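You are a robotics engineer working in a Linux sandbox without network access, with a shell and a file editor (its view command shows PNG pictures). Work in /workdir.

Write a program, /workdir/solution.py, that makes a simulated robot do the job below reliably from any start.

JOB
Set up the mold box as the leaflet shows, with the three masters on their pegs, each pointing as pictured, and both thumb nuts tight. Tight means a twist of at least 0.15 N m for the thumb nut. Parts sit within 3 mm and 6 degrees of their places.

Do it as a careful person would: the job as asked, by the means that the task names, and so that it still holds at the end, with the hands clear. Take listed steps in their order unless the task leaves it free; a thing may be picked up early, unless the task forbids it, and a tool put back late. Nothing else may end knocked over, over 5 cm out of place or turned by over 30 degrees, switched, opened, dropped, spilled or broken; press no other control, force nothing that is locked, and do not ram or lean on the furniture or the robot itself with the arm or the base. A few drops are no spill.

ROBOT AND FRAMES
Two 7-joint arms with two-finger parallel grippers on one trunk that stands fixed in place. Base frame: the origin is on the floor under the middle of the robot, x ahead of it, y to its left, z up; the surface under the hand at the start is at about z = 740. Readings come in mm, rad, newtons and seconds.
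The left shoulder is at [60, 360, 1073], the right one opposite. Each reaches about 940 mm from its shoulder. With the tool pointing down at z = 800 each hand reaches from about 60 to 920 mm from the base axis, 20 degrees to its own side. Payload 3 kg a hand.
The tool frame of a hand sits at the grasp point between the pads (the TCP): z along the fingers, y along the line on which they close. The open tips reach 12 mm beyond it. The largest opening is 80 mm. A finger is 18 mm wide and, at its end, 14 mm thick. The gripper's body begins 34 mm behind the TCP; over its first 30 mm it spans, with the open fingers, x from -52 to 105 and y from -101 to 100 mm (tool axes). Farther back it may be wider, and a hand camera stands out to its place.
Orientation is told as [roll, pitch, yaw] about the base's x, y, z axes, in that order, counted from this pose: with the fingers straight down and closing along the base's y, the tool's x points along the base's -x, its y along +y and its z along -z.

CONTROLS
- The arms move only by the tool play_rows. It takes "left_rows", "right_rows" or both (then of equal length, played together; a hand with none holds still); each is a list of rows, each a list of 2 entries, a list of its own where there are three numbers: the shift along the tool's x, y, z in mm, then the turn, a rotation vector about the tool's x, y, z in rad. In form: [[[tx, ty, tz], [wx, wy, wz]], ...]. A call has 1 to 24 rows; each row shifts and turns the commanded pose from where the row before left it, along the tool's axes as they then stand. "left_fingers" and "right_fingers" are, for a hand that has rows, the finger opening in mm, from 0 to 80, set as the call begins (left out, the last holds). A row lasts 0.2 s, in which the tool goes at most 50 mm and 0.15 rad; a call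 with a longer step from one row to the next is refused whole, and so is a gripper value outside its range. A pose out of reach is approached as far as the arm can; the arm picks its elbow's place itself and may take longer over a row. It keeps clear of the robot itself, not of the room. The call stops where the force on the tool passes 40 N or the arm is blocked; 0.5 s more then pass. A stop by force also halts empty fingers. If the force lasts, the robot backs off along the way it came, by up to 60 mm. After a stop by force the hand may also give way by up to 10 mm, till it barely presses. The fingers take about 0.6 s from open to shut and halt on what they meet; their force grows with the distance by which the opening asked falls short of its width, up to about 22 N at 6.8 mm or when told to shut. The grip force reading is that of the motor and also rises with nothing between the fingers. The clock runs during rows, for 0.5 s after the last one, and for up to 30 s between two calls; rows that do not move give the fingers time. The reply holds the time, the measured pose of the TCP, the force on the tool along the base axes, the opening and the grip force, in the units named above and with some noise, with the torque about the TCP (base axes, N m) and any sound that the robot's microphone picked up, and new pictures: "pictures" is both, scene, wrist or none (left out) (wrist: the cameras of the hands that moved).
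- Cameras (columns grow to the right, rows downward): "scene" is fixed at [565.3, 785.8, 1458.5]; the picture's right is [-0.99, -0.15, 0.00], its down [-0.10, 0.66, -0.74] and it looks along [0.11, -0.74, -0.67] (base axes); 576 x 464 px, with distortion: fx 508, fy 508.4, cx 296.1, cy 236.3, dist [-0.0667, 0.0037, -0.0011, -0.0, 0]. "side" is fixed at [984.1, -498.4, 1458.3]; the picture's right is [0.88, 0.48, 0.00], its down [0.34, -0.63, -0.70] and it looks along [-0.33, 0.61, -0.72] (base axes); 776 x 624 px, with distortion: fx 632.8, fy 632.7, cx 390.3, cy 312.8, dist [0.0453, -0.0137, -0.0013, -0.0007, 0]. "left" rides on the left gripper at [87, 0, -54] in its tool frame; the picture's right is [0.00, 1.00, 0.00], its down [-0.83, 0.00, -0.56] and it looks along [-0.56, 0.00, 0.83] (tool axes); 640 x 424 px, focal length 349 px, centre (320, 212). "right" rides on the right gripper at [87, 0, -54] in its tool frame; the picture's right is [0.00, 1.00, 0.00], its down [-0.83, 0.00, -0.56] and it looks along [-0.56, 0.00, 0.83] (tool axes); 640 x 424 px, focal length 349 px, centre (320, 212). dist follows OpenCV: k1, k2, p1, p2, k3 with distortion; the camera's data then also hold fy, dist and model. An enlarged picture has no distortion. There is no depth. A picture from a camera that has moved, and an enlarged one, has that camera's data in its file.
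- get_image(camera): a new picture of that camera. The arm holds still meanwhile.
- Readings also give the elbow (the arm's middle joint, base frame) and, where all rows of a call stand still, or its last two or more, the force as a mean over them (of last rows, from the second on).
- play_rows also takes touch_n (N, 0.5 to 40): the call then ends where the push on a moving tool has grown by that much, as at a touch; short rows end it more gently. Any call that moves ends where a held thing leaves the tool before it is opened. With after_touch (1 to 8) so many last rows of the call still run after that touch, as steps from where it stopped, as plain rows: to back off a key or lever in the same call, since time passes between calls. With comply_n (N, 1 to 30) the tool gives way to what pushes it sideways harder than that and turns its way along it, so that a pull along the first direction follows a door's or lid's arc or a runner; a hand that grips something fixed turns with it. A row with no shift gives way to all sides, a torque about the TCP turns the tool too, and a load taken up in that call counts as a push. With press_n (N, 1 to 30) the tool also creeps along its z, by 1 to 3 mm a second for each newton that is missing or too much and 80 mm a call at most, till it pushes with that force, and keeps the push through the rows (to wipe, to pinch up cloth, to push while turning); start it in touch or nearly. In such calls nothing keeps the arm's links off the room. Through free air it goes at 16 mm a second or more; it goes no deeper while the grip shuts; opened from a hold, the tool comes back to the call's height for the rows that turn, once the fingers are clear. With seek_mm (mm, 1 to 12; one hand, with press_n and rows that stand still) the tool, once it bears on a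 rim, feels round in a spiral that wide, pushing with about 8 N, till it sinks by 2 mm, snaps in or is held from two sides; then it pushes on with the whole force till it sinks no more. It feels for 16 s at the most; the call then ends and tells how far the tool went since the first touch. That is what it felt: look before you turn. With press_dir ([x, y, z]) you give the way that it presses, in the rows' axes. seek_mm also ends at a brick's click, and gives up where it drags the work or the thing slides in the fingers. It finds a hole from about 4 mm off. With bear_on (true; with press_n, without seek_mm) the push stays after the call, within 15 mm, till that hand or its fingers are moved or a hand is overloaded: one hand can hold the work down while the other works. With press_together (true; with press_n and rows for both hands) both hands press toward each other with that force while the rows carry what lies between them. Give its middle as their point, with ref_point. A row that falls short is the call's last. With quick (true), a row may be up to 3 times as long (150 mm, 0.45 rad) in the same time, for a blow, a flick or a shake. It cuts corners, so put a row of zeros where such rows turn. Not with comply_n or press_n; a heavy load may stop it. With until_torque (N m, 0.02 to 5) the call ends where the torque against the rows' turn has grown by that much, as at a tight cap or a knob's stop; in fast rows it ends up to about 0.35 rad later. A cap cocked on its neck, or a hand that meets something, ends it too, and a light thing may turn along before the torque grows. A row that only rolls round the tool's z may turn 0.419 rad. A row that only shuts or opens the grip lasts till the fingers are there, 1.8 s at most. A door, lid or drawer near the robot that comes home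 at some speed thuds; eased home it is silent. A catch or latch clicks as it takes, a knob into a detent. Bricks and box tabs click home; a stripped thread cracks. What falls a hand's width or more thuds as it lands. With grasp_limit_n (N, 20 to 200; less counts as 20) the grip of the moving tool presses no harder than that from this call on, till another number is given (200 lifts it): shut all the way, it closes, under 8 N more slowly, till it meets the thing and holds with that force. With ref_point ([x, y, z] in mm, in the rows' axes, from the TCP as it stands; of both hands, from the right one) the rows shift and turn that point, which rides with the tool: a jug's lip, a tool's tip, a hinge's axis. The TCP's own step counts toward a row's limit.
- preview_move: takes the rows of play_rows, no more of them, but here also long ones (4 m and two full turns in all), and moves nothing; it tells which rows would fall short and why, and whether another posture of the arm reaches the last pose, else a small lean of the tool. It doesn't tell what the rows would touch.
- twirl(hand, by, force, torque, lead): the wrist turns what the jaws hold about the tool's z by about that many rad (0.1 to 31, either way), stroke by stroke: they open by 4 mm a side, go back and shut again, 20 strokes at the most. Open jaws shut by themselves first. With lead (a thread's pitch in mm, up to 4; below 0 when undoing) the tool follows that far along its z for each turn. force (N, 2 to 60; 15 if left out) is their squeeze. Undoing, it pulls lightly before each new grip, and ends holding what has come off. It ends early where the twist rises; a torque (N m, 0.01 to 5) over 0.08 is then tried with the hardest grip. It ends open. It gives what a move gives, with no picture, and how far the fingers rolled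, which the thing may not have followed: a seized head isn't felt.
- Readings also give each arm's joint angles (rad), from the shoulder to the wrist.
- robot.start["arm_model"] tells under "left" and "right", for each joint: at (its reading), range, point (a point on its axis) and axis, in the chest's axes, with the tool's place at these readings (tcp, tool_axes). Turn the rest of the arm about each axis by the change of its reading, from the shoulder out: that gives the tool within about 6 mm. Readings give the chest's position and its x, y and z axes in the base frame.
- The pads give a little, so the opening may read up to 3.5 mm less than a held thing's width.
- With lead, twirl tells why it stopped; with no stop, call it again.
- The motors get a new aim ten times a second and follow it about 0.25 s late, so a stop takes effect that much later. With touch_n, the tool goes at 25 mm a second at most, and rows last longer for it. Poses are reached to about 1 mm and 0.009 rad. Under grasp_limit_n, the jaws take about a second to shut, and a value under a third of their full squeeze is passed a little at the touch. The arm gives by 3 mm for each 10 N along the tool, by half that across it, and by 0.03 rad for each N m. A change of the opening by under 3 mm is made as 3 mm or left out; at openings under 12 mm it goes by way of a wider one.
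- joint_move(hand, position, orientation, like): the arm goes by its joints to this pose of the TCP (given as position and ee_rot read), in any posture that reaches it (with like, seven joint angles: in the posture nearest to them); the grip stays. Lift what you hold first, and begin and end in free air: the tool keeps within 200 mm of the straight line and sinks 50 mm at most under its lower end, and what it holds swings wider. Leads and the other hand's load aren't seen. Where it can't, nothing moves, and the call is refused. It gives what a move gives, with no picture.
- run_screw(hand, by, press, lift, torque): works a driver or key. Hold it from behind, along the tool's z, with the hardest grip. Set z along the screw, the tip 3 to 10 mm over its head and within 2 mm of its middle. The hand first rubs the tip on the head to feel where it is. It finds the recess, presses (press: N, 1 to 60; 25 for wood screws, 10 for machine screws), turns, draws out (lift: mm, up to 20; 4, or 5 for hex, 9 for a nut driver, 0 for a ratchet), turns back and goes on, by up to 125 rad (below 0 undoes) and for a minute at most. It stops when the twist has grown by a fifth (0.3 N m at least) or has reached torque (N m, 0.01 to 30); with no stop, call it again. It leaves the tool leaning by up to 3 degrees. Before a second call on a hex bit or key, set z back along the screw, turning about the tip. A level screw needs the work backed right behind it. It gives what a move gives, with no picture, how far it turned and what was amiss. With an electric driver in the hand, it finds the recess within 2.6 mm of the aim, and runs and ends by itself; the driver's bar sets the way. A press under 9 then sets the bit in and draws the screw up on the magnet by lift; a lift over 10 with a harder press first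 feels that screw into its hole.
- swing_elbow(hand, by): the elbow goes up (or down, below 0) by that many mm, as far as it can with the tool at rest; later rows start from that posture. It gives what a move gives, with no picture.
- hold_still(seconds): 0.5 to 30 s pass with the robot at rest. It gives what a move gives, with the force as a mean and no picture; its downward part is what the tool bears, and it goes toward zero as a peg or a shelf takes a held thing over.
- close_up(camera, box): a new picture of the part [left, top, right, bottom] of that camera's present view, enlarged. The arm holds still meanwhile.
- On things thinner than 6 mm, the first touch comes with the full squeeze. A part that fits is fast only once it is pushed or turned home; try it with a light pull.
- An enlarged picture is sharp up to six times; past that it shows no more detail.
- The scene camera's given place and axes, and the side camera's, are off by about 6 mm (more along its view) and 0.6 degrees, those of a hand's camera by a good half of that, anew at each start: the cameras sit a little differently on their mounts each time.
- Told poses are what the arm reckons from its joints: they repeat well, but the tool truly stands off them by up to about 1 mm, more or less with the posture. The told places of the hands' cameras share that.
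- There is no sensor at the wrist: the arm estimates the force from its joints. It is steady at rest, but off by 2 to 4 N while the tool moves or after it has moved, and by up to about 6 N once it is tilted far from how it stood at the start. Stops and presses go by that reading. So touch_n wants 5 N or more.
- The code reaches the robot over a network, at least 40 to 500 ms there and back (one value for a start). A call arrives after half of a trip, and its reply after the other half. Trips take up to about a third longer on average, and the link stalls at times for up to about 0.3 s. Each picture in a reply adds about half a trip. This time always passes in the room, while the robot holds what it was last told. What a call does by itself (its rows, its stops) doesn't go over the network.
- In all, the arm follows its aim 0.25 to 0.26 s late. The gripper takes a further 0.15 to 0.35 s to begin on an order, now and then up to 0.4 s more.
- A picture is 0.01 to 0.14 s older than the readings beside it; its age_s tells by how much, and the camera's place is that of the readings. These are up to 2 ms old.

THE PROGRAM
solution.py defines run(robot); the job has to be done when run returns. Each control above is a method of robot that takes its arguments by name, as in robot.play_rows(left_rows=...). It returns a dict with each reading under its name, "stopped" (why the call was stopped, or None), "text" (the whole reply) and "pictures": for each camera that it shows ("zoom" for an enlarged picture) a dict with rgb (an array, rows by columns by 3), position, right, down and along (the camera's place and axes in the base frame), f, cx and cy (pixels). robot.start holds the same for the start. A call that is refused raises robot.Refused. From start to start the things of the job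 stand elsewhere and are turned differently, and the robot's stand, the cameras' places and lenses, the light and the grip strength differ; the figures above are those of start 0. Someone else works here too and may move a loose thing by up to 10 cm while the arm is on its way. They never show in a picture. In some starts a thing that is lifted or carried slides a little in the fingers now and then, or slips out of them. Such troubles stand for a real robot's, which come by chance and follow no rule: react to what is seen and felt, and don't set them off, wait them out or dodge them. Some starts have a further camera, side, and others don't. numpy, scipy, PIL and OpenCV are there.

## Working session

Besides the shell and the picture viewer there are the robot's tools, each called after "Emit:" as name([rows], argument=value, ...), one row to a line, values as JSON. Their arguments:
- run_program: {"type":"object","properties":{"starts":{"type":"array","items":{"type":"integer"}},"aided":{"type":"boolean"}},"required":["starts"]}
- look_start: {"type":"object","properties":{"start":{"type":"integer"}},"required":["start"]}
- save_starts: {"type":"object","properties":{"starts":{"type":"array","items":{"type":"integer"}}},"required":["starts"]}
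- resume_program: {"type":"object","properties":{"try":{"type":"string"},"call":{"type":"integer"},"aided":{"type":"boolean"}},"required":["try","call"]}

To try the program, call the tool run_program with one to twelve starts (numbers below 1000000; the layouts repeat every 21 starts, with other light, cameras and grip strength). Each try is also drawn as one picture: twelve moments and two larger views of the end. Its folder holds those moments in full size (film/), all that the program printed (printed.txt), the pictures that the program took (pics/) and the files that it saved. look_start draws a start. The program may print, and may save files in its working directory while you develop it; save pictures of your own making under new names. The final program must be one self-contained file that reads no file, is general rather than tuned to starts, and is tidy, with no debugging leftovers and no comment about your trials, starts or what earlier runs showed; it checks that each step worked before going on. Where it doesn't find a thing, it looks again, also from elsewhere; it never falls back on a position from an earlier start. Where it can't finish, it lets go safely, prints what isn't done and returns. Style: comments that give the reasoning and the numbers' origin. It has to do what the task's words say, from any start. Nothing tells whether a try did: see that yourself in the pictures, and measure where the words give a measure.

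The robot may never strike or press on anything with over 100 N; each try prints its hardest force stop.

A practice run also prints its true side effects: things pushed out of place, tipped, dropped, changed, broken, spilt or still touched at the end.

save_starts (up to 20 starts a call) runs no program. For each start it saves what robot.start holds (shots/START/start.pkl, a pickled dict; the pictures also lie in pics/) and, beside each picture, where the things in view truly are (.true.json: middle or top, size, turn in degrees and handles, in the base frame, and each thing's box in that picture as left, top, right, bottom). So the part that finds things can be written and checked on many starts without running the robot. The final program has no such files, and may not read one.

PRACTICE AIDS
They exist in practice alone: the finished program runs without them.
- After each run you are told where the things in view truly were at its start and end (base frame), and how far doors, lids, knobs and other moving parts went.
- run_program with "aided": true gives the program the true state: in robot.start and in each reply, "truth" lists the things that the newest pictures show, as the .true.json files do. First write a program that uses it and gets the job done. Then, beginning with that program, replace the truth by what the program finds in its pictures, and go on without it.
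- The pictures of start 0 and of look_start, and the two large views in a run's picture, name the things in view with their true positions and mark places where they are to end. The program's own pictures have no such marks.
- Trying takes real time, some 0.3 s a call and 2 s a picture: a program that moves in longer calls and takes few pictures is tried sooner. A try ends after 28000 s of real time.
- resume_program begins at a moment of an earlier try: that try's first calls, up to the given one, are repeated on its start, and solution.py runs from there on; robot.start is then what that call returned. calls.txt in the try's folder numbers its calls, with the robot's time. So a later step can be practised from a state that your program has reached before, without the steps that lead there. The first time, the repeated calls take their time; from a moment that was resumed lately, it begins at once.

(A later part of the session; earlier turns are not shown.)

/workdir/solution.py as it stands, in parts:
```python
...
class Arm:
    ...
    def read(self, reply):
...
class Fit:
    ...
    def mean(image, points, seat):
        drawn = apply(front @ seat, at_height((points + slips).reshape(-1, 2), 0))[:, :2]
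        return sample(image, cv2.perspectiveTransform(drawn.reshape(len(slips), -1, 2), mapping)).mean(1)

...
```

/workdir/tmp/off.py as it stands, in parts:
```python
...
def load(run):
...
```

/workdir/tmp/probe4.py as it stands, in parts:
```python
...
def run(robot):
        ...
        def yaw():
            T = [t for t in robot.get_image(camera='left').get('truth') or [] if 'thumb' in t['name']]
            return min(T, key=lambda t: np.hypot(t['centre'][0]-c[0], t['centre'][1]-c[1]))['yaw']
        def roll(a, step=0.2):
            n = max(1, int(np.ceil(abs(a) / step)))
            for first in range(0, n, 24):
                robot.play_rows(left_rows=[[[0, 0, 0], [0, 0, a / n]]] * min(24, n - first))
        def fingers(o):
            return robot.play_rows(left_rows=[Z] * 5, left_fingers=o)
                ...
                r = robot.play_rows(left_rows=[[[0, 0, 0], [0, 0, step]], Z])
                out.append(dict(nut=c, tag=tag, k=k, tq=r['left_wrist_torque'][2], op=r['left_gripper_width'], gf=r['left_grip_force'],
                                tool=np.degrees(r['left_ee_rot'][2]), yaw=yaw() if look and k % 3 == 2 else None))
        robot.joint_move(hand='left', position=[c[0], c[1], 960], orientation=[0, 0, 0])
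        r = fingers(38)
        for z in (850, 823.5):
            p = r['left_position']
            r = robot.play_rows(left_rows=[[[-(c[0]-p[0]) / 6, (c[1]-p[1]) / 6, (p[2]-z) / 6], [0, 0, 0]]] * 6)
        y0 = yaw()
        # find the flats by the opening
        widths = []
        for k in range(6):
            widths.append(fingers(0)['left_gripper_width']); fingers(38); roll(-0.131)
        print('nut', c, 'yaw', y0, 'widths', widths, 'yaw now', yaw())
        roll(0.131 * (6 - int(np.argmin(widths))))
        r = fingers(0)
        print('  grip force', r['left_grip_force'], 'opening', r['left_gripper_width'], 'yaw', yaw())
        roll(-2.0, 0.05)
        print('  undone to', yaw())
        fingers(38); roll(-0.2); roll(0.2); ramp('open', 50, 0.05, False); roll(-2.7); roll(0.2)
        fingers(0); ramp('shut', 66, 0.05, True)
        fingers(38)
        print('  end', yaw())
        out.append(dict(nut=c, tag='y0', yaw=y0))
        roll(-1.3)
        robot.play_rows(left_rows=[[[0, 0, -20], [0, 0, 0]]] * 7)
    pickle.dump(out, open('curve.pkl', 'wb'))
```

```bash
cd /workdir && grep -rhoi "grip.force[^0-9]\{0,6\}[0-9.]*" runs/*/printed.txt runs/*/log.txt 2>/dev/null | grep -o "[0-9.]*$" | sort -n | uniq -c | awk '$2>25' | head -40
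echo "--- smallest opening on a nut's flats per logged try (the pads give more under a stronger grip)"
for f in runs/*/log.txt; do m=$(grep -h "TIGHT" $f | grep -o "TIGHT \[[^]]*\]" | grep -o "[0-9][0-9]\.[0-9]" | sort -n | head -1); [ -n "$m" ] && echo $m; done | sort -n | uniq -c
cat > tmp/probe5.py <<'EOF'
def run(robot):
    for _ in range(2):
        r = robot.play_rows(left_rows=[[[0, 0, 0], [0, 0, 0]]] * 5, right_rows=[[[0, 0, 0], [0, 0, 0]]] * 5)
    print('grip', r['left_grip_force'], r['right_grip_force'], 'opening', r['left_gripper_width'], r['right_gripper_width'])
EOF
for r in runs/037_start212 runs/038_start226; do grep -n "" $r/calls.txt | sed -n '1,3p'; done; ls runs/038_start226/pics | head -5; cat runs/038_start226/pics/$(ls runs/038_start226/pics | grep json | tail -1) | head -c 600
```

```text
      1 40.7
      2 41.0
--- smallest opening on a nut's flats per logged try (the pads give more under a stronger grip)
      1 22.2
      6 22.3
     16 22.4
      6 22.5
     24 22.6
      9 22.7
      9 22.8
      1 23.1
1:1 2.6 s play_rows
2:2 4.0 s play_rows
3:3 4.2 s get_image
1:1 2.5 s play_rows
2:2 4.0 s play_rows
3:3 4.1 s get_image
000_left.json
000_left.png
000_right.json
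000_right.png
000_scene.json
{"position": [498.3, 308.4, 977.0], "right": [0.9875, 0.1578, -0.0032], "down": [0.1319, -0.8139, 0.5659], "along": [0.0867, -0.5592, -0.8245], "f": 349.1, "cx": 320.0, "cy": 212.0, "age_s": 0.029}
```

```bash
cd /workdir && cat > tmp/probe5.py <<'EOF'
def run(robot):
    Z = [[[0, 0, 0], [0, 0, 0]]] * 8
    r = robot.play_rows(left_rows=Z, right_rows=Z, left_fingers=0, right_fingers=0)
    print('grip', r['left_grip_force'], r['right_grip_force'], 'opening', r['left_gripper_width'], r['right_gripper_width'])
EOF
cp tmp/probe5.py solution.py
for f in runs/*/log.txt; do m=$(grep -h "TIGHT" $f | grep -o "TIGHT \[[^]]*\]" | grep -o "[0-9][0-9]\.[0-9]" | sort -n | head -1); [ -n "$m" ] && echo $m $(dirname $f) $(grep -h " stroke " $f | awk '{for(i=1;i<=NF;i++) if($i ~ /^2[234]\.[0-9]$/ && i>5) print $i}' | sort -n | sed -n '1p;$p' | tr '\n' ' '); done | sort -k3,3n | sed -n '1,4p;62,80p'
```

```text
22.2 runs/027_start155 22.2 24.2
22.3 runs/016_start8 22.3 24.1
22.3 runs/021_start103 22.3 24.2
22.3 runs/025_start152 22.3 24.2
22.7 runs/027_start136 22.7 24.4
22.7 runs/027_start142 22.7 24.4
22.7 runs/027_start170 22.7 24.5
22.7 runs/027_start183 22.7 24.4
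22.8 runs/010_start7 22.8 24.0
22.8 runs/016_start19 22.8 24.1
22.8 runs/025_start121 22.8 24.4
22.8 runs/025_start122 22.8 24.4
22.8 runs/025_start131 22.8 24.3
22.8 runs/026_start149 22.8 24.1
22.8 runs/030_start207 22.8 24.1
```

Emit:
resume_program(try="027_start155", call=1)

```text
start 155: the program ran to its end; ended at 6 s after 1 calls; force stops 0; side effects: none; picture: runs/046_start155/film.png
truly, at the start (base frame, mm): mold base middle [633.0, 127.0, 779.0], turned -38.0 degrees; heart master middle [884.0, -133.0, 748.0], turned -169.0 degrees; star master middle [626.0, -82.0, 756.0], turned 123.0 degrees; drop master middle [474.0, 54.0, 748.0], turned 115.0 degrees; short wall middle [624.0, 390.0, 769.0], turned -90.0 degrees; long wall middle [678.0, 390.0, 769.0], turned -90.0 degrees; clamp bar middle [564.0, -199.0, 747.0], turned -121.0 degrees; short wall middle [732.0, 390.0, 769.0], turned -90.0 degrees; long wall middle [786.0, 390.0, 769.0], turned -90.0 degrees; clamp bar middle [670.0, -175.0, 751.0], turned -118.0 degrees; thumb nut middle [680.0, -86.0, 755.0], turned -87.0 degrees; thumb nut middle [833.0, 51.0, 747.0], turned -114.0 degrees
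truly, at the end (base frame, mm): mold base middle [633.0, 127.0, 779.0], turned -38.0 degrees; heart master middle [884.0, -133.0, 748.0], turned -169.0 degrees; star master middle [626.0, -82.0, 756.0], turned 123.0 degrees; drop master middle [474.0, 54.0, 748.0], turned 115.0 degrees; short wall middle [624.0, 390.0, 769.0], turned -90.0 degrees; long wall middle [678.0, 390.0, 769.0], turned -90.0 degrees; clamp bar middle [564.0, -199.0, 747.0], turned -121.0 degrees; short wall middle [732.0, 390.0, 769.0], turned -90.0 degrees; long wall middle [786.0, 390.0, 769.0], turned -90.0 degrees; clamp bar middle [670.0, -175.0, 751.0], turned -118.0 degrees; thumb nut middle [680.0, -86.0, 755.0], turned -87.0 degrees; thumb nut middle [833.0, 51.0, 747.0], turned -114.0 degrees
grip 30.6 27.9 opening 0.0 0.0
```

Emit:
resume_program(try="027_start170", call=1)

```text
start 170: the program ran to its end; ended at 6 s after 1 calls; force stops 0; side effects: none; picture: runs/047_start170/film.png
truly, at the start (base frame, mm): mold base middle [742.0, 201.0, 779.0], turned 104.0 degrees; heart master middle [889.0, -54.0, 748.0], turned -6.0 degrees; star master middle [563.0, 252.0, 748.0], turned 147.0 degrees; drop master middle [590.0, 94.0, 748.0], turned 50.0 degrees; short wall middle [674.0, 440.0, 769.0], turned -90.0 degrees; long wall middle [728.0, 440.0, 769.0], turned -90.0 degrees; clamp bar middle [714.0, -144.0, 747.0], turned -14.0 degrees; short wall middle [782.0, 440.0, 769.0], turned -90.0 degrees; long wall middle [836.0, 440.0, 769.0], turned -90.0 degrees; clamp bar middle [900.0, 195.0, 747.0], turned 90.0 degrees; thumb nut middle [528.0, -14.0, 747.0], turned -54.0 degrees; thumb nut middle [724.0, -28.0, 755.0], turned -163.0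 degrees
truly, at the end (base frame, mm): mold base middle [742.0, 201.0, 779.0], turned 104.0 degrees; heart master middle [889.0, -54.0, 748.0], turned -6.0 degrees; star master middle [563.0, 252.0, 748.0], turned 147.0 degrees; drop master middle [590.0, 94.0, 748.0], turned 50.0 degrees; short wall middle [674.0, 440.0, 769.0], turned -90.0 degrees; long wall middle [728.0, 440.0, 769.0], turned -90.0 degrees; clamp bar middle [714.0, -144.0, 747.0], turned -14.0 degrees; short wall middle [782.0, 440.0, 769.0], turned -90.0 degrees; long wall middle [836.0, 440.0, 769.0], turned -90.0 degrees; clamp bar middle [900.0, 195.0, 747.0], turned 90.0 degrees; thumb nut middle [528.0, -14.0, 747.0], turned -54.0 degrees; thumb nut middle [724.0, -28.0, 755.0], turned -163.0 degrees
grip 11.5 13.5 opening 0.0 0.0
```

Emit:
resume_program(try="025_start121", call=1)

```text
start 121: the program ran to its end; ended at 6 s after 1 calls; force stops 0; side effects: none; picture: runs/048_start121/film.png
truly, at the start (base frame, mm): mold base middle [590.0, 180.0, 779.0], turned -13.0 degrees; heart master middle [767.0, 57.0, 756.0], turned -116.0 degrees; star master middle [871.0, -51.0, 748.0], turned 48.0 degrees; drop master middle [818.0, 0.0, 753.0], turned 179.0 degrees; short wall middle [624.0, 440.0, 769.0], turned -90.0 degrees; long wall middle [678.0, 440.0, 769.0], turned -90.0 degrees; clamp bar middle [563.0, -4.0, 747.0], turned 95.0 degrees; short wall middle [732.0, 440.0, 769.0], turned -90.0 degrees; long wall middle [786.0, 440.0, 769.0], turned -90.0 degrees; clamp bar middle [677.0, -143.0, 751.0], turned 47.0 degrees; thumb nut middle [705.0, -24.0, 755.0], turned 73.0 degrees; thumb nut middle [766.0, 108.0, 747.0], turned -156.0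 degrees
truly, at the end (base frame, mm): mold base middle [590.0, 180.0, 779.0], turned -13.0 degrees; heart master middle [767.0, 57.0, 756.0], turned -116.0 degrees; star master middle [871.0, -51.0, 748.0], turned 48.0 degrees; drop master middle [818.0, 0.0, 753.0], turned 179.0 degrees; short wall middle [624.0, 440.0, 769.0], turned -90.0 degrees; long wall middle [678.0, 440.0, 769.0], turned -90.0 degrees; clamp bar middle [563.0, -4.0, 747.0], turned 95.0 degrees; short wall middle [732.0, 440.0, 769.0], turned -90.0 degrees; long wall middle [786.0, 440.0, 769.0], turned -90.0 degrees; clamp bar middle [677.0, -143.0, 751.0], turned 47.0 degrees; thumb nut middle [705.0, -24.0, 755.0], turned 73.0 degrees; thumb nut middle [766.0, 108.0, 747.0], turned -156.0 degrees
grip 16.5 17.1 opening 0.0 0.0
```

Emit:
resume_program(try="030_start207", call=1)

```text
start 207: the program ran to its end; ended at 5 s after 1 calls; force stops 0; side effects: none; picture: runs/049_start207/film.png
truly, at the start (base frame, mm): mold base middle [738.0, 11.0, 779.0], turned 116.0 degrees; heart master middle [714.0, -190.0, 756.0], turned 96.0 degrees; star master middle [501.0, -164.0, 748.0], turned 10.0 degrees; drop master middle [744.0, -316.0, 756.0], turned -113.0 degrees; short wall middle [624.0, 240.0, 769.0], turned -90.0 degrees; long wall middle [678.0, 240.0, 769.0], turned -90.0 degrees; clamp bar middle [528.0, -243.0, 747.0], turned -2.0 degrees; short wall middle [732.0, 240.0, 769.0], turned -90.0 degrees; long wall middle [786.0, 240.0, 769.0], turned -90.0 degrees; clamp bar middle [530.0, -61.0, 747.0], turned 48.0 degrees; thumb nut middle [620.0, -406.0, 747.0], turned 116.0 degrees; thumb nut middle [855.0, -266.0, 747.0], turned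 19.0 degrees
truly, at the end (base frame, mm): mold base middle [738.0, 11.0, 779.0], turned 116.0 degrees; heart master middle [714.0, -190.0, 756.0], turned 96.0 degrees; star master middle [501.0, -164.0, 748.0], turned 10.0 degrees; drop master middle [744.0, -316.0, 756.0], turned -113.0 degrees; short wall middle [624.0, 240.0, 769.0], turned -90.0 degrees; long wall middle [678.0, 240.0, 769.0], turned -90.0 degrees; clamp bar middle [528.0, -243.0, 747.0], turned -2.0 degrees; short wall middle [732.0, 240.0, 769.0], turned -90.0 degrees; long wall middle [786.0, 240.0, 769.0], turned -90.0 degrees; clamp bar middle [530.0, -61.0, 747.0], turned 48.0 degrees; thumb nut middle [620.0, -406.0, 747.0], turned 116.0 degrees; thumb nut middle [855.0, -266.0, 747.0], turned 19.0 degrees
grip 17.1 20.0 opening 0.0 0.0
```

Emit:
resume_program(try="038_start226", call=1)

```text
start 226: the program ran to its end; ended at 6 s after 1 calls; force stops 0; side effects: none; picture: runs/050_start226/film.png
truly, at the start (base frame, mm): mold base middle [590.0, 180.0, 779.0], turned -13.0 degrees; heart master middle [767.0, 57.0, 756.0], turned -116.0 degrees; star master middle [871.0, -51.0, 748.0], turned 48.0 degrees; drop master middle [818.0, 0.0, 753.0], turned 179.0 degrees; short wall middle [624.0, 440.0, 769.0], turned -90.0 degrees; long wall middle [678.0, 440.0, 769.0], turned -90.0 degrees; clamp bar middle [563.0, -4.0, 747.0], turned 95.0 degrees; short wall middle [732.0, 440.0, 769.0], turned -90.0 degrees; long wall middle [786.0, 440.0, 769.0], turned -90.0 degrees; clamp bar middle [677.0, -143.0, 751.0], turned 47.0 degrees; thumb nut middle [705.0, -24.0, 755.0], turned 73.0 degrees; thumb nut middle [766.0, 108.0, 747.0], turned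 -156.0 degrees
truly, at the end (base frame, mm): mold base middle [590.0, 180.0, 779.0], turned -13.0 degrees; heart master middle [767.0, 57.0, 756.0], turned -116.0 degrees; star master middle [871.0, -51.0, 748.0], turned 48.0 degrees; drop master middle [818.0, 0.0, 753.0], turned 179.0 degrees; short wall middle [624.0, 440.0, 769.0], turned -90.0 degrees; long wall middle [678.0, 440.0, 769.0], turned -90.0 degrees; clamp bar middle [563.0, -4.0, 747.0], turned 95.0 degrees; short wall middle [732.0, 440.0, 769.0], turned -90.0 degrees; long wall middle [786.0, 440.0, 769.0], turned -90.0 degrees; clamp bar middle [677.0, -143.0, 751.0], turned 47.0 degrees; thumb nut middle [705.0, -24.0, 755.0], turned 73.0 degrees; thumb nut middle [766.0, 108.0, 747.0], turned -156.0 degrees
grip 31.9 31.6 opening 0.0 0.0
```

```bash
cd /workdir && cp tmp/probe4.py solution.py && tail -n 1 runs/027_start170/calls.txt && grep -h "TIGHT" runs/027_start170/log.txt | cut -c1-250; diff <(sed -n '/def resists/,/return False/p' runs/027_start170/solution.py | grep -v DBG) <(sed -n '/def resists/,/return False/p' tmp/final_037.py) && echo "same tightening test as the final build"
```

```text
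660 1248.8 s get_image
[792]   TIGHT [22.7, 22.7, 22.7, 22.7, 23.4, 24.1] [0.07, 0.12, 0.12, 0.07, 0.15]
[1237]   TIGHT [22.7, 22.7, 23.8] [0.2, 0.14]
same tightening test as the final build
```

Emit:
resume_program(try="027_start170", call=660, aided=true)

```text
start 170: the program ran to its end; ended at 1674 s after 358 calls; force stops 0; side effects: none; picture: runs/051_start170/film.png
truly, at the start (base frame, mm): mold base middle [742.0, 201.0, 779.0], turned 104.0 degrees; heart master middle [889.0, -54.0, 748.0], turned -6.0 degrees; star master middle [563.0, 252.0, 748.0], turned 147.0 degrees; drop master middle [590.0, 94.0, 748.0], turned 50.0 degrees; short wall middle [674.0, 440.0, 769.0], turned -90.0 degrees; long wall middle [728.0, 440.0, 769.0], turned -90.0 degrees; clamp bar middle [714.0, -144.0, 747.0], turned -14.0 degrees; short wall middle [782.0, 440.0, 769.0], turned -90.0 degrees; long wall middle [836.0, 440.0, 769.0], turned -90.0 degrees; clamp bar middle [900.0, 195.0, 747.0], turned 90.0 degrees; thumb nut middle [528.0, -14.0, 747.0], turned -54.0 degrees; thumb nut middle [724.0, -28.0, 755.0], turned -163.0 degrees
truly, at the end (base frame, mm): mold base middle [741.0, 202.0, 779.0], turned 103.0 degrees; heart master middle [748.0, 169.0, 764.0], turned 103.0 degrees; star master middle [739.0, 202.0, 764.0], turned 104.0 degrees; drop master middle [730.0, 234.0, 764.0], turned 103.0 degrees; short wall middle [753.0, 148.0, 772.0], turned -167.0 degrees; long wall middle [776.0, 210.0, 772.0], turned -77.0 degrees; clamp bar middle [757.0, 128.0, 799.0], turned -166.0 degrees; short wall middle [728.0, 257.0, 772.0], turned 13.0 degrees; long wall middle [706.0, 194.0, 772.0], turned -77.0 degrees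; clamp bar middle [724.0, 274.0, 799.0], turned 13.0 degrees; thumb nut middle [757.0, 129.0, 813.0], turned 36.0 degrees; thumb nut middle [724.0, 275.0, 813.0], turned -89.0 degrees; leaflet middle [1053.0, 197.0, 873.0], turned -82.0 degrees
nut [759.0, 129.0, 813.0] yaw 34.0 widths [23.8, 23.0, 23.0, 23.8, 24.1, 24.1] yaw now 34.0
  grip force 20.1 opening 23.0 yaw 34.0
  undone to 36.0
  end 36.0
nut [724.0, 274.0, 813.0] yaw -88.0 widths [24.5, 24.1, 23.8, 22.7, 23.0, 24.1] yaw now -88.0
  grip force 19.8 opening 22.7 yaw -88.0
  undone to 24.0
  end -89.0
```

```bash
cd /workdir && cp tmp/final_037.py solution.py && python - <<'EOF'
import pickle,numpy as np
D=pickle.load(open('/workdir/runs/051_start170/curve.pkl','rb'))
for n in sorted({tuple(d['nut']) for d in D}):
    E=[d for d in D if tuple(d['nut'])==n]; y0=[d['yaw'] for d in E if d['tag']=='y0'][0]
    o=np.array([d['tq'] for d in E if d['tag']=='open']); F=[d for d in E if d['tag']=='shut']
    print(n,'open mean %.3f sd %.3f'%(o.mean(),o.std()))
    for k in range(0,66,3):
        print('  tool %4.0f nut %5.0f  net %5.2f  op %s gf %s'%((k+3)*2.865,(y0-F[k+2]['yaw']+180)%360-180,np.mean([f['tq'] for f in F[k:k+3]])-o.mean(),[f['op'] for f in F[k:k+3]],[round(f['gf']) for f in F[k:k+3]]))
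EOF
python tmp/curve.py runs/051_start170
```

```text
(724.0, 274.0, 813.0) open mean -0.002 sd 0.075
  tool    9 nut  -103  net  0.06  op [22.7, 22.7, 22.7] gf [20, 20, 20]
  tool   17 nut   -95  net  0.04  op [22.7, 22.7, 22.7] gf [20, 20, 20]
  tool   26 nut   -86  net  0.10  op [22.7, 22.7, 22.7] gf [20, 20, 20]
  tool   34 nut   -77  net  0.10  op [22.7, 22.7, 22.7] gf [20, 20, 20]
  tool   43 nut   -69  net -0.05  op [22.7, 22.7, 22.7] gf [20, 20, 20]
  tool   52 nut   -60  net -0.08  op [22.7, 22.7, 22.7] gf [20, 20, 21]
  tool   60 nut   -52  net -0.02  op [22.7, 22.7, 22.7] gf [20, 20, 20]
  tool   69 nut   -43  net -0.01  op [22.7, 22.7, 22.7] gf [19, 20, 20]
  tool   77 nut   -35  net -0.09  op [22.7, 22.7, 22.7] gf [20, 20, 20]
  tool   86 nut   -26  net -0.10  op [22.7, 22.7, 22.7] gf [20, 20, 20]
  tool   95 nut   -18  net  0.10  op [22.7, 22.7, 22.7] gf [20, 20, 20]
  tool  103 nut   -10  net  0.17  op [22.7, 22.7, 22.7] gf [20, 20, 20]
  tool  112 nut    -3  net  0.22  op [22.7, 22.7, 22.7] gf [20, 20, 20]
  tool  120 nut    -1  net  0.22  op [23.0, 23.0, 23.8] gf [20, 20, 20]
  tool  129 nut    -1  net  0.13  op [23.8, 24.1, 24.1] gf [19, 20, 20]
  tool  138 nut    -1  net  0.12  op [24.5, 24.5, 24.5] gf [20, 20, 20]
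  tool  146 nut    -1  net  0.04  op [24.1, 24.1, 23.8] gf [20, 20, 20]
  tool  155 nut    -1  net -0.04  op [23.4, 23.0, 22.7] gf [20, 20, 20]
  tool  163 nut     0  net  0.15  op [22.7, 22.7, 23.0] gf [20, 20, 20]
  tool  172 nut     1  net  0.11  op [23.4, 23.8, 24.1] gf [20, 20, 20]
  tool  180 nut     1  net  0.07  op [24.1, 24.1, 24.5] gf [20, 20, 19]
  tool  189 nut     1  net  0.08  op [24.5, 24.1, 24.1] gf [20, 20, 20]
(759.0, 129.0, 813.0) open mean 0.005 sd 0.087
  tool    9 nut    -3  net -0.04  op [23.8, 23.8, 23.4] gf [20, 20, 20]
  tool   17 nut    -3  net  0.07  op [23.0, 22.7, 22.7] gf [20, 20, 20]
  tool   26 nut    -3  net  0.25  op [23.0, 23.4, 23.8] gf [20, 20, 20]
  tool   34 nut    -3  net  0.17  op [24.1, 24.1, 24.5] gf [20, 20, 20]
  tool   43 nut    -2  net  0.08  op [24.5, 24.5, 24.1] gf [20, 20, 20]
  tool   52 nut    -2  net  0.01  op [24.1, 23.8, 23.4] gf [20, 20, 20]
  tool   60 nut    -2  net -0.10  op [23.0, 22.7, 22.7] gf [20, 20, 20]
  tool   69 nut    -2  net  0.11  op [22.7, 23.0, 23.4] gf [20, 20, 20]
  tool   77 nut    -2  net  0.07  op [23.8, 24.1, 24.1] gf [20, 21, 20]
  tool   86 nut    -2  net  0.09  op [24.5, 24.5, 24.5] gf [20, 20, 20]
  tool   95 nut    -2  net  0.04  op [24.1, 24.1, 23.8] gf [20, 20, 20]
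  tool  103 nut    -2  net -0.11  op [23.4, 23.0, 22.7] gf [19, 20, 20]
  tool  112 nut    -1  net  0.21  op [22.7, 23.0, 23.0] gf [20, 21, 20]
  tool  120 nut    -1  net  0.20  op [23.4, 23.8, 24.1] gf [20, 19, 20]
  tool  129 nut    -1  net  0.10  op [24.1, 24.5, 24.5] gf [20, 20, 20]
  tool  138 nut    -1  net -0.00  op [24.5, 24.1, 24.1] gf [20, 20, 20]
  tool  146 nut    -1  net -0.04  op [23.8, 23.4, 23.0] gf [20, 20, 20]
  tool  155 nut    -1  net  0.21  op [22.7, 22.7, 23.0] gf [20, 20, 20]
  tool  163 nut    -1  net  0.35  op [23.4, 23.8, 23.8] gf [20, 20, 20]
  tool  172 nut    -1  net  0.12  op [24.1, 24.1, 24.5] gf [20, 20, 20]
  tool  180 nut    -2  net  0.04  op [24.5, 24.1, 24.1] gf [20, 20, 20]
  tool  189 nut    -2  net -0.02  op [23.8, 23.8, 23.4] gf [20, 20, 20]
runs/051_start170 (724.0, 274.0) grip 20 rise begins -29 deg, slope 0.0090/deg, twist where the job left it 0.26 +- 0.05 N m
runs/051_start170 (759.0, 129.0) grip 20 rise begins -65 deg, slope 0.0017/deg, twist where the job left it 0.11 +- 0.10 N m
```

```bash
cd /workdir && python - <<'EOF'
s=open('tmp/probe4.py').read()
a=s.index("        y0 = yaw()")
new='''        y0 = yaw()
        def base():
            T = [t for t in robot.get_image(camera='left').get('truth') or [] if 'base' in t['name']]
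            return T[0]['yaw'] if T else None
        print('nut', c, 'yaw', y0, 'base', base())
        for tag, step, angle, dz in (('0.02/row', 0.02, 0.9, 0), ('0.065/row', 0.065, 1.6, 0), ('0.16/row', 0.16, 1.6, 0), ('0.4/row', 0.4, 2.4, 0),
                                     ('0.4/row', 0.4, 2.4, 0), ('0.16 deeper', 0.16, 1.6, 4), ('0.4 deeper', 0.4, 2.4, 4), ('0.02 deeper', 0.02, 0.9, 4)):
            roll(-angle / 2, 0.4)
            if dz: robot.play_rows(left_rows=[[[0, 0, dz], [0, 0, 0]]])
            fingers(0)
            roll(angle, step)
            fingers(38)
            if dz: robot.play_rows(left_rows=[[[0, 0, -dz], [0, 0, 0]]])
            roll(-angle / 2, 0.4)
            print('  ', tag, 'gain', (y0 - yaw() + 180) % 360 - 180, 'base', base())
        robot.play_rows(left_rows=[[[0, 0, -20], [0, 0, 0]]] * 7)
'''
open('tmp/probe6.py','w').write(s[:a]+new)
EOF
cp tmp/probe6.py solution.py
```

```text
(no output)
```

Emit:
resume_program(try="027_start170", call=660, aided=true)

```text
start 170: the program ran to its end; ended at 1483 s after 146 calls; force stops 0; side effects: none; picture: runs/052_start170/film.png
truly, at the start (base frame, mm): mold base middle [742.0, 201.0, 779.0], turned 104.0 degrees; heart master middle [889.0, -54.0, 748.0], turned -6.0 degrees; star master middle [563.0, 252.0, 748.0], turned 147.0 degrees; drop master middle [590.0, 94.0, 748.0], turned 50.0 degrees; short wall middle [674.0, 440.0, 769.0], turned -90.0 degrees; long wall middle [728.0, 440.0, 769.0], turned -90.0 degrees; clamp bar middle [714.0, -144.0, 747.0], turned -14.0 degrees; short wall middle [782.0, 440.0, 769.0], turned -90.0 degrees; long wall middle [836.0, 440.0, 769.0], turned -90.0 degrees; clamp bar middle [900.0, 195.0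, 747.0], turned 90.0 degrees; thumb nut middle [528.0, -14.0, 747.0], turned -54.0 degrees; thumb nut middle [724.0, -28.0, 755.0], turned -163.0 degrees
truly, at the end (base frame, mm): mold base middle [741.0, 202.0, 779.0], turned 103.0 degrees; heart master middle [748.0, 169.0, 764.0], turned 102.0 degrees; star master middle [740.0, 201.0, 764.0], turned 103.0 degrees; drop master middle [731.0, 234.0, 764.0], turned 103.0 degrees; short wall middle [753.0, 147.0, 772.0], turned -167.0 degrees; long wall middle [776.0, 209.0, 772.0], turned -77.0 degrees; clamp bar middle [756.0, 128.0, 799.0], turned -167.0 degrees; short wall middle [729.0, 256.0, 772.0], turned 13.0 degrees; long wall middle [706.0, 194.0, 772.0], turned -77.0 degrees; clamp bar middle [725.0, 274.0, 799.0], turned 13.0 degrees; thumb nut middle [757.0, 128.0, 813.0], turned 33.0 degrees; thumb nut middle [724.0, 275.0, 813.0], turned -93.0 degrees; leaflet middle [1053.0, 197.0, 873.0], turned -82.0 degrees
nut [759.0, 129.0, 813.0] yaw 34.0 base 104.0
   0.02/row gain 0.0 base 104.0
   0.065/row gain 0.0 base 104.0
   0.16/row gain 0.0 base 104.0
   0.4/row gain 0.0 base 104.0
   0.4/row gain 0.0 base 103.0
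   0.16 deeper gain 0.0 base 103.0
   0.4 deeper gain 0.0 base 103.0
   0.02 deeper gain 1.0 base 103.0
nut [724.0, 274.0, 813.0] yaw -89.0 base 103.0
   0.02/row gain 1.0 base 103.0
   0.065/row gain 2.0 base 103.0
   0.16/row gain 2.0 base 103.0
   0.4/row gain 2.0 base 103.0
   0.4/row gain 2.0 base 103.0
   0.16 deeper gain 2.0 base 102.0
   0.4 deeper gain 3.0 base 103.0
   0.02 deeper gain 4.0 base 103.0
```

Emit:
resume_program(try="038_start226", call=530, aided=true)

```text
start 226: the program ran to its end; ended at 1152 s after 146 calls; force stops 0; side effects: none; picture: runs/053_start226/film.png
truly, at the start (base frame, mm): mold base middle [590.0, 180.0, 779.0], turned -13.0 degrees; heart master middle [767.0, 57.0, 756.0], turned -116.0 degrees; star master middle [871.0, -51.0, 748.0], turned 48.0 degrees; drop master middle [818.0, 0.0, 753.0], turned 179.0 degrees; short wall middle [624.0, 440.0, 769.0], turned -90.0 degrees; long wall middle [678.0, 440.0, 769.0], turned -90.0 degrees; clamp bar middle [563.0, -4.0, 747.0], turned 95.0 degrees; short wall middle [732.0, 440.0, 769.0], turned -90.0 degrees; long wall middle [786.0, 440.0, 769.0], turned -90.0 degrees; clamp bar middle [677.0, -143.0, 751.0], turned 47.0 degrees; thumb nut middle [705.0, -24.0, 755.0], turned 73.0 degrees; thumb nut middle [766.0, 108.0, 747.0], turned -156.0 degrees
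truly, at the end (base frame, mm): mold base middle [588.0, 180.0, 779.0], turned -13.0 degrees; heart master middle [555.0, 188.0, 764.0], turned -14.0 degrees; star master middle [589.0, 181.0, 764.0], turned -13.0 degrees; drop master middle [622.0, 175.0, 764.0], turned -14.0 degrees; short wall middle [642.0, 167.0, 772.0], turned -103.0 degrees; long wall middle [596.0, 215.0, 772.0], turned -13.0 degrees; clamp bar middle [660.0, 162.0, 799.0], turned 76.0 degrees; short wall middle [534.0, 193.0, 772.0], turned -103.0 degrees; long wall middle [580.0, 145.0, 772.0], turned -13.0 degrees; clamp bar middle [515.0, 197.0, 799.0], turned 77.0 degrees; thumb nut middle [661.0, 162.0, 813.0], turned 93.0 degrees; thumb nut middle [515.0, 197.0, 813.0], turned -167.0 degrees
nut [661.0, 162.0, 813.0] yaw 109.0 base -14.0
   0.02/row gain 5.0 base -13.0
   0.065/row gain 7.0 base -13.0
   0.16/row gain 8.0 base -13.0
   0.4/row gain 9.0 base -13.0
   0.4/row gain 11.0 base -13.0
   0.16 deeper gain 12.0 base -13.0
   0.4 deeper gain 13.0 base -14.0
   0.02 deeper gain 17.0 base -14.0
nut [515.0, 197.0, 813.0] yaw -154.0 base -14.0
   0.02/row gain 5.0 base -13.0
   0.065/row gain 7.0 base -13.0
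   0.16/row gain 7.0 base -13.0
   0.4/row gain 8.0 base -13.0
   0.4/row gain 8.0 base -13.0
   0.16 deeper gain 8.0 base -13.0
   0.4 deeper gain 9.0 base -13.0
   0.02 deeper gain 13.0 base -13.0
```

```bash
cd /workdir && cp tmp/final_037.py solution.py && cmp solution.py runs/037_start212/solution.py && cmp solution.py runs/038_start232/solution.py && echo "restored: identical to the tested build" && python - <<'EOF'
import pickle,numpy as np
for run in ('051_start170','045_start226'):
    D=pickle.load(open(f'/workdir/runs/{run}/curve.pkl','rb'))
    for n in sorted({tuple(d['nut']) for d in D}):
        E=[d for d in D if tuple(d['nut'])==n]
        o=np.mean([d['tq'] for d in E if d['tag']=='open']); F=[d for d in E if d['tag']=='shut']
        op=np.array([d['op'] for d in F]); tq=np.array([d['tq'] for d in F])-o
        # readings while the pads are being forced off the flats, chosen by the opening alone
        k=[i for i in range(1,len(F)-2) if op.min()+0.25<op[i]<op.min()+1.0 and op[i+2]>op[i] and op[i]>=op[i-1]]
        print(run,n[:2],'grip %.0f N: twist as the pads give way %.2f +- %.2f N m (%d readings)'%(np.median([d['gf'] for d in F]),tq[k].mean(),tq[k].std(ddof=1)/len(k)**.5,len(k)))
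EOF
python tmp/lint.py; grep -c "DBG" solution.py; grep -nE "open\(|pickle|truth|import os|start [0-9]+" solution.py; grep -h "Trying again" runs/037_*/printed.txt runs/038_*/printed.txt | sort | uniq -c; grep -l "Trying again" runs/037_*/printed.txt runs/038_*/printed.txt | wc -l
```

```text
restored: identical to the tested build
051_start170 (724.0, 274.0) grip 20 N: twist as the pads give way 0.17 +- 0.04 N m (4 readings)
051_start170 (759.0, 129.0) grip 20 N: twist as the pads give way 0.24 +- 0.03 N m (9 readings)
045_start226 (515.0, 197.0) grip 41 N: twist as the pads give way 0.26 +- 0.04 N m (6 readings)
045_start226 (661.0, 162.0) grip 41 N: twist as the pads give way 0.28 +- 0.05 N m (6 readings)
unused local from_above total 882
0
      1 Trying again: the clamp bar slipped out of the fingers
      1 Trying again: the fingers missed the star
      3 Trying again: the heart is not where it was
      1 Trying again: the long wall is not in its seat
      4 Trying again: the long wall slipped out of the fingers
      1 Trying again: the right arm stopped: it fell short
      2 Trying again: the short wall slipped out of the fingers
      1 Trying again: the star slipped out of the fingers
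12
```

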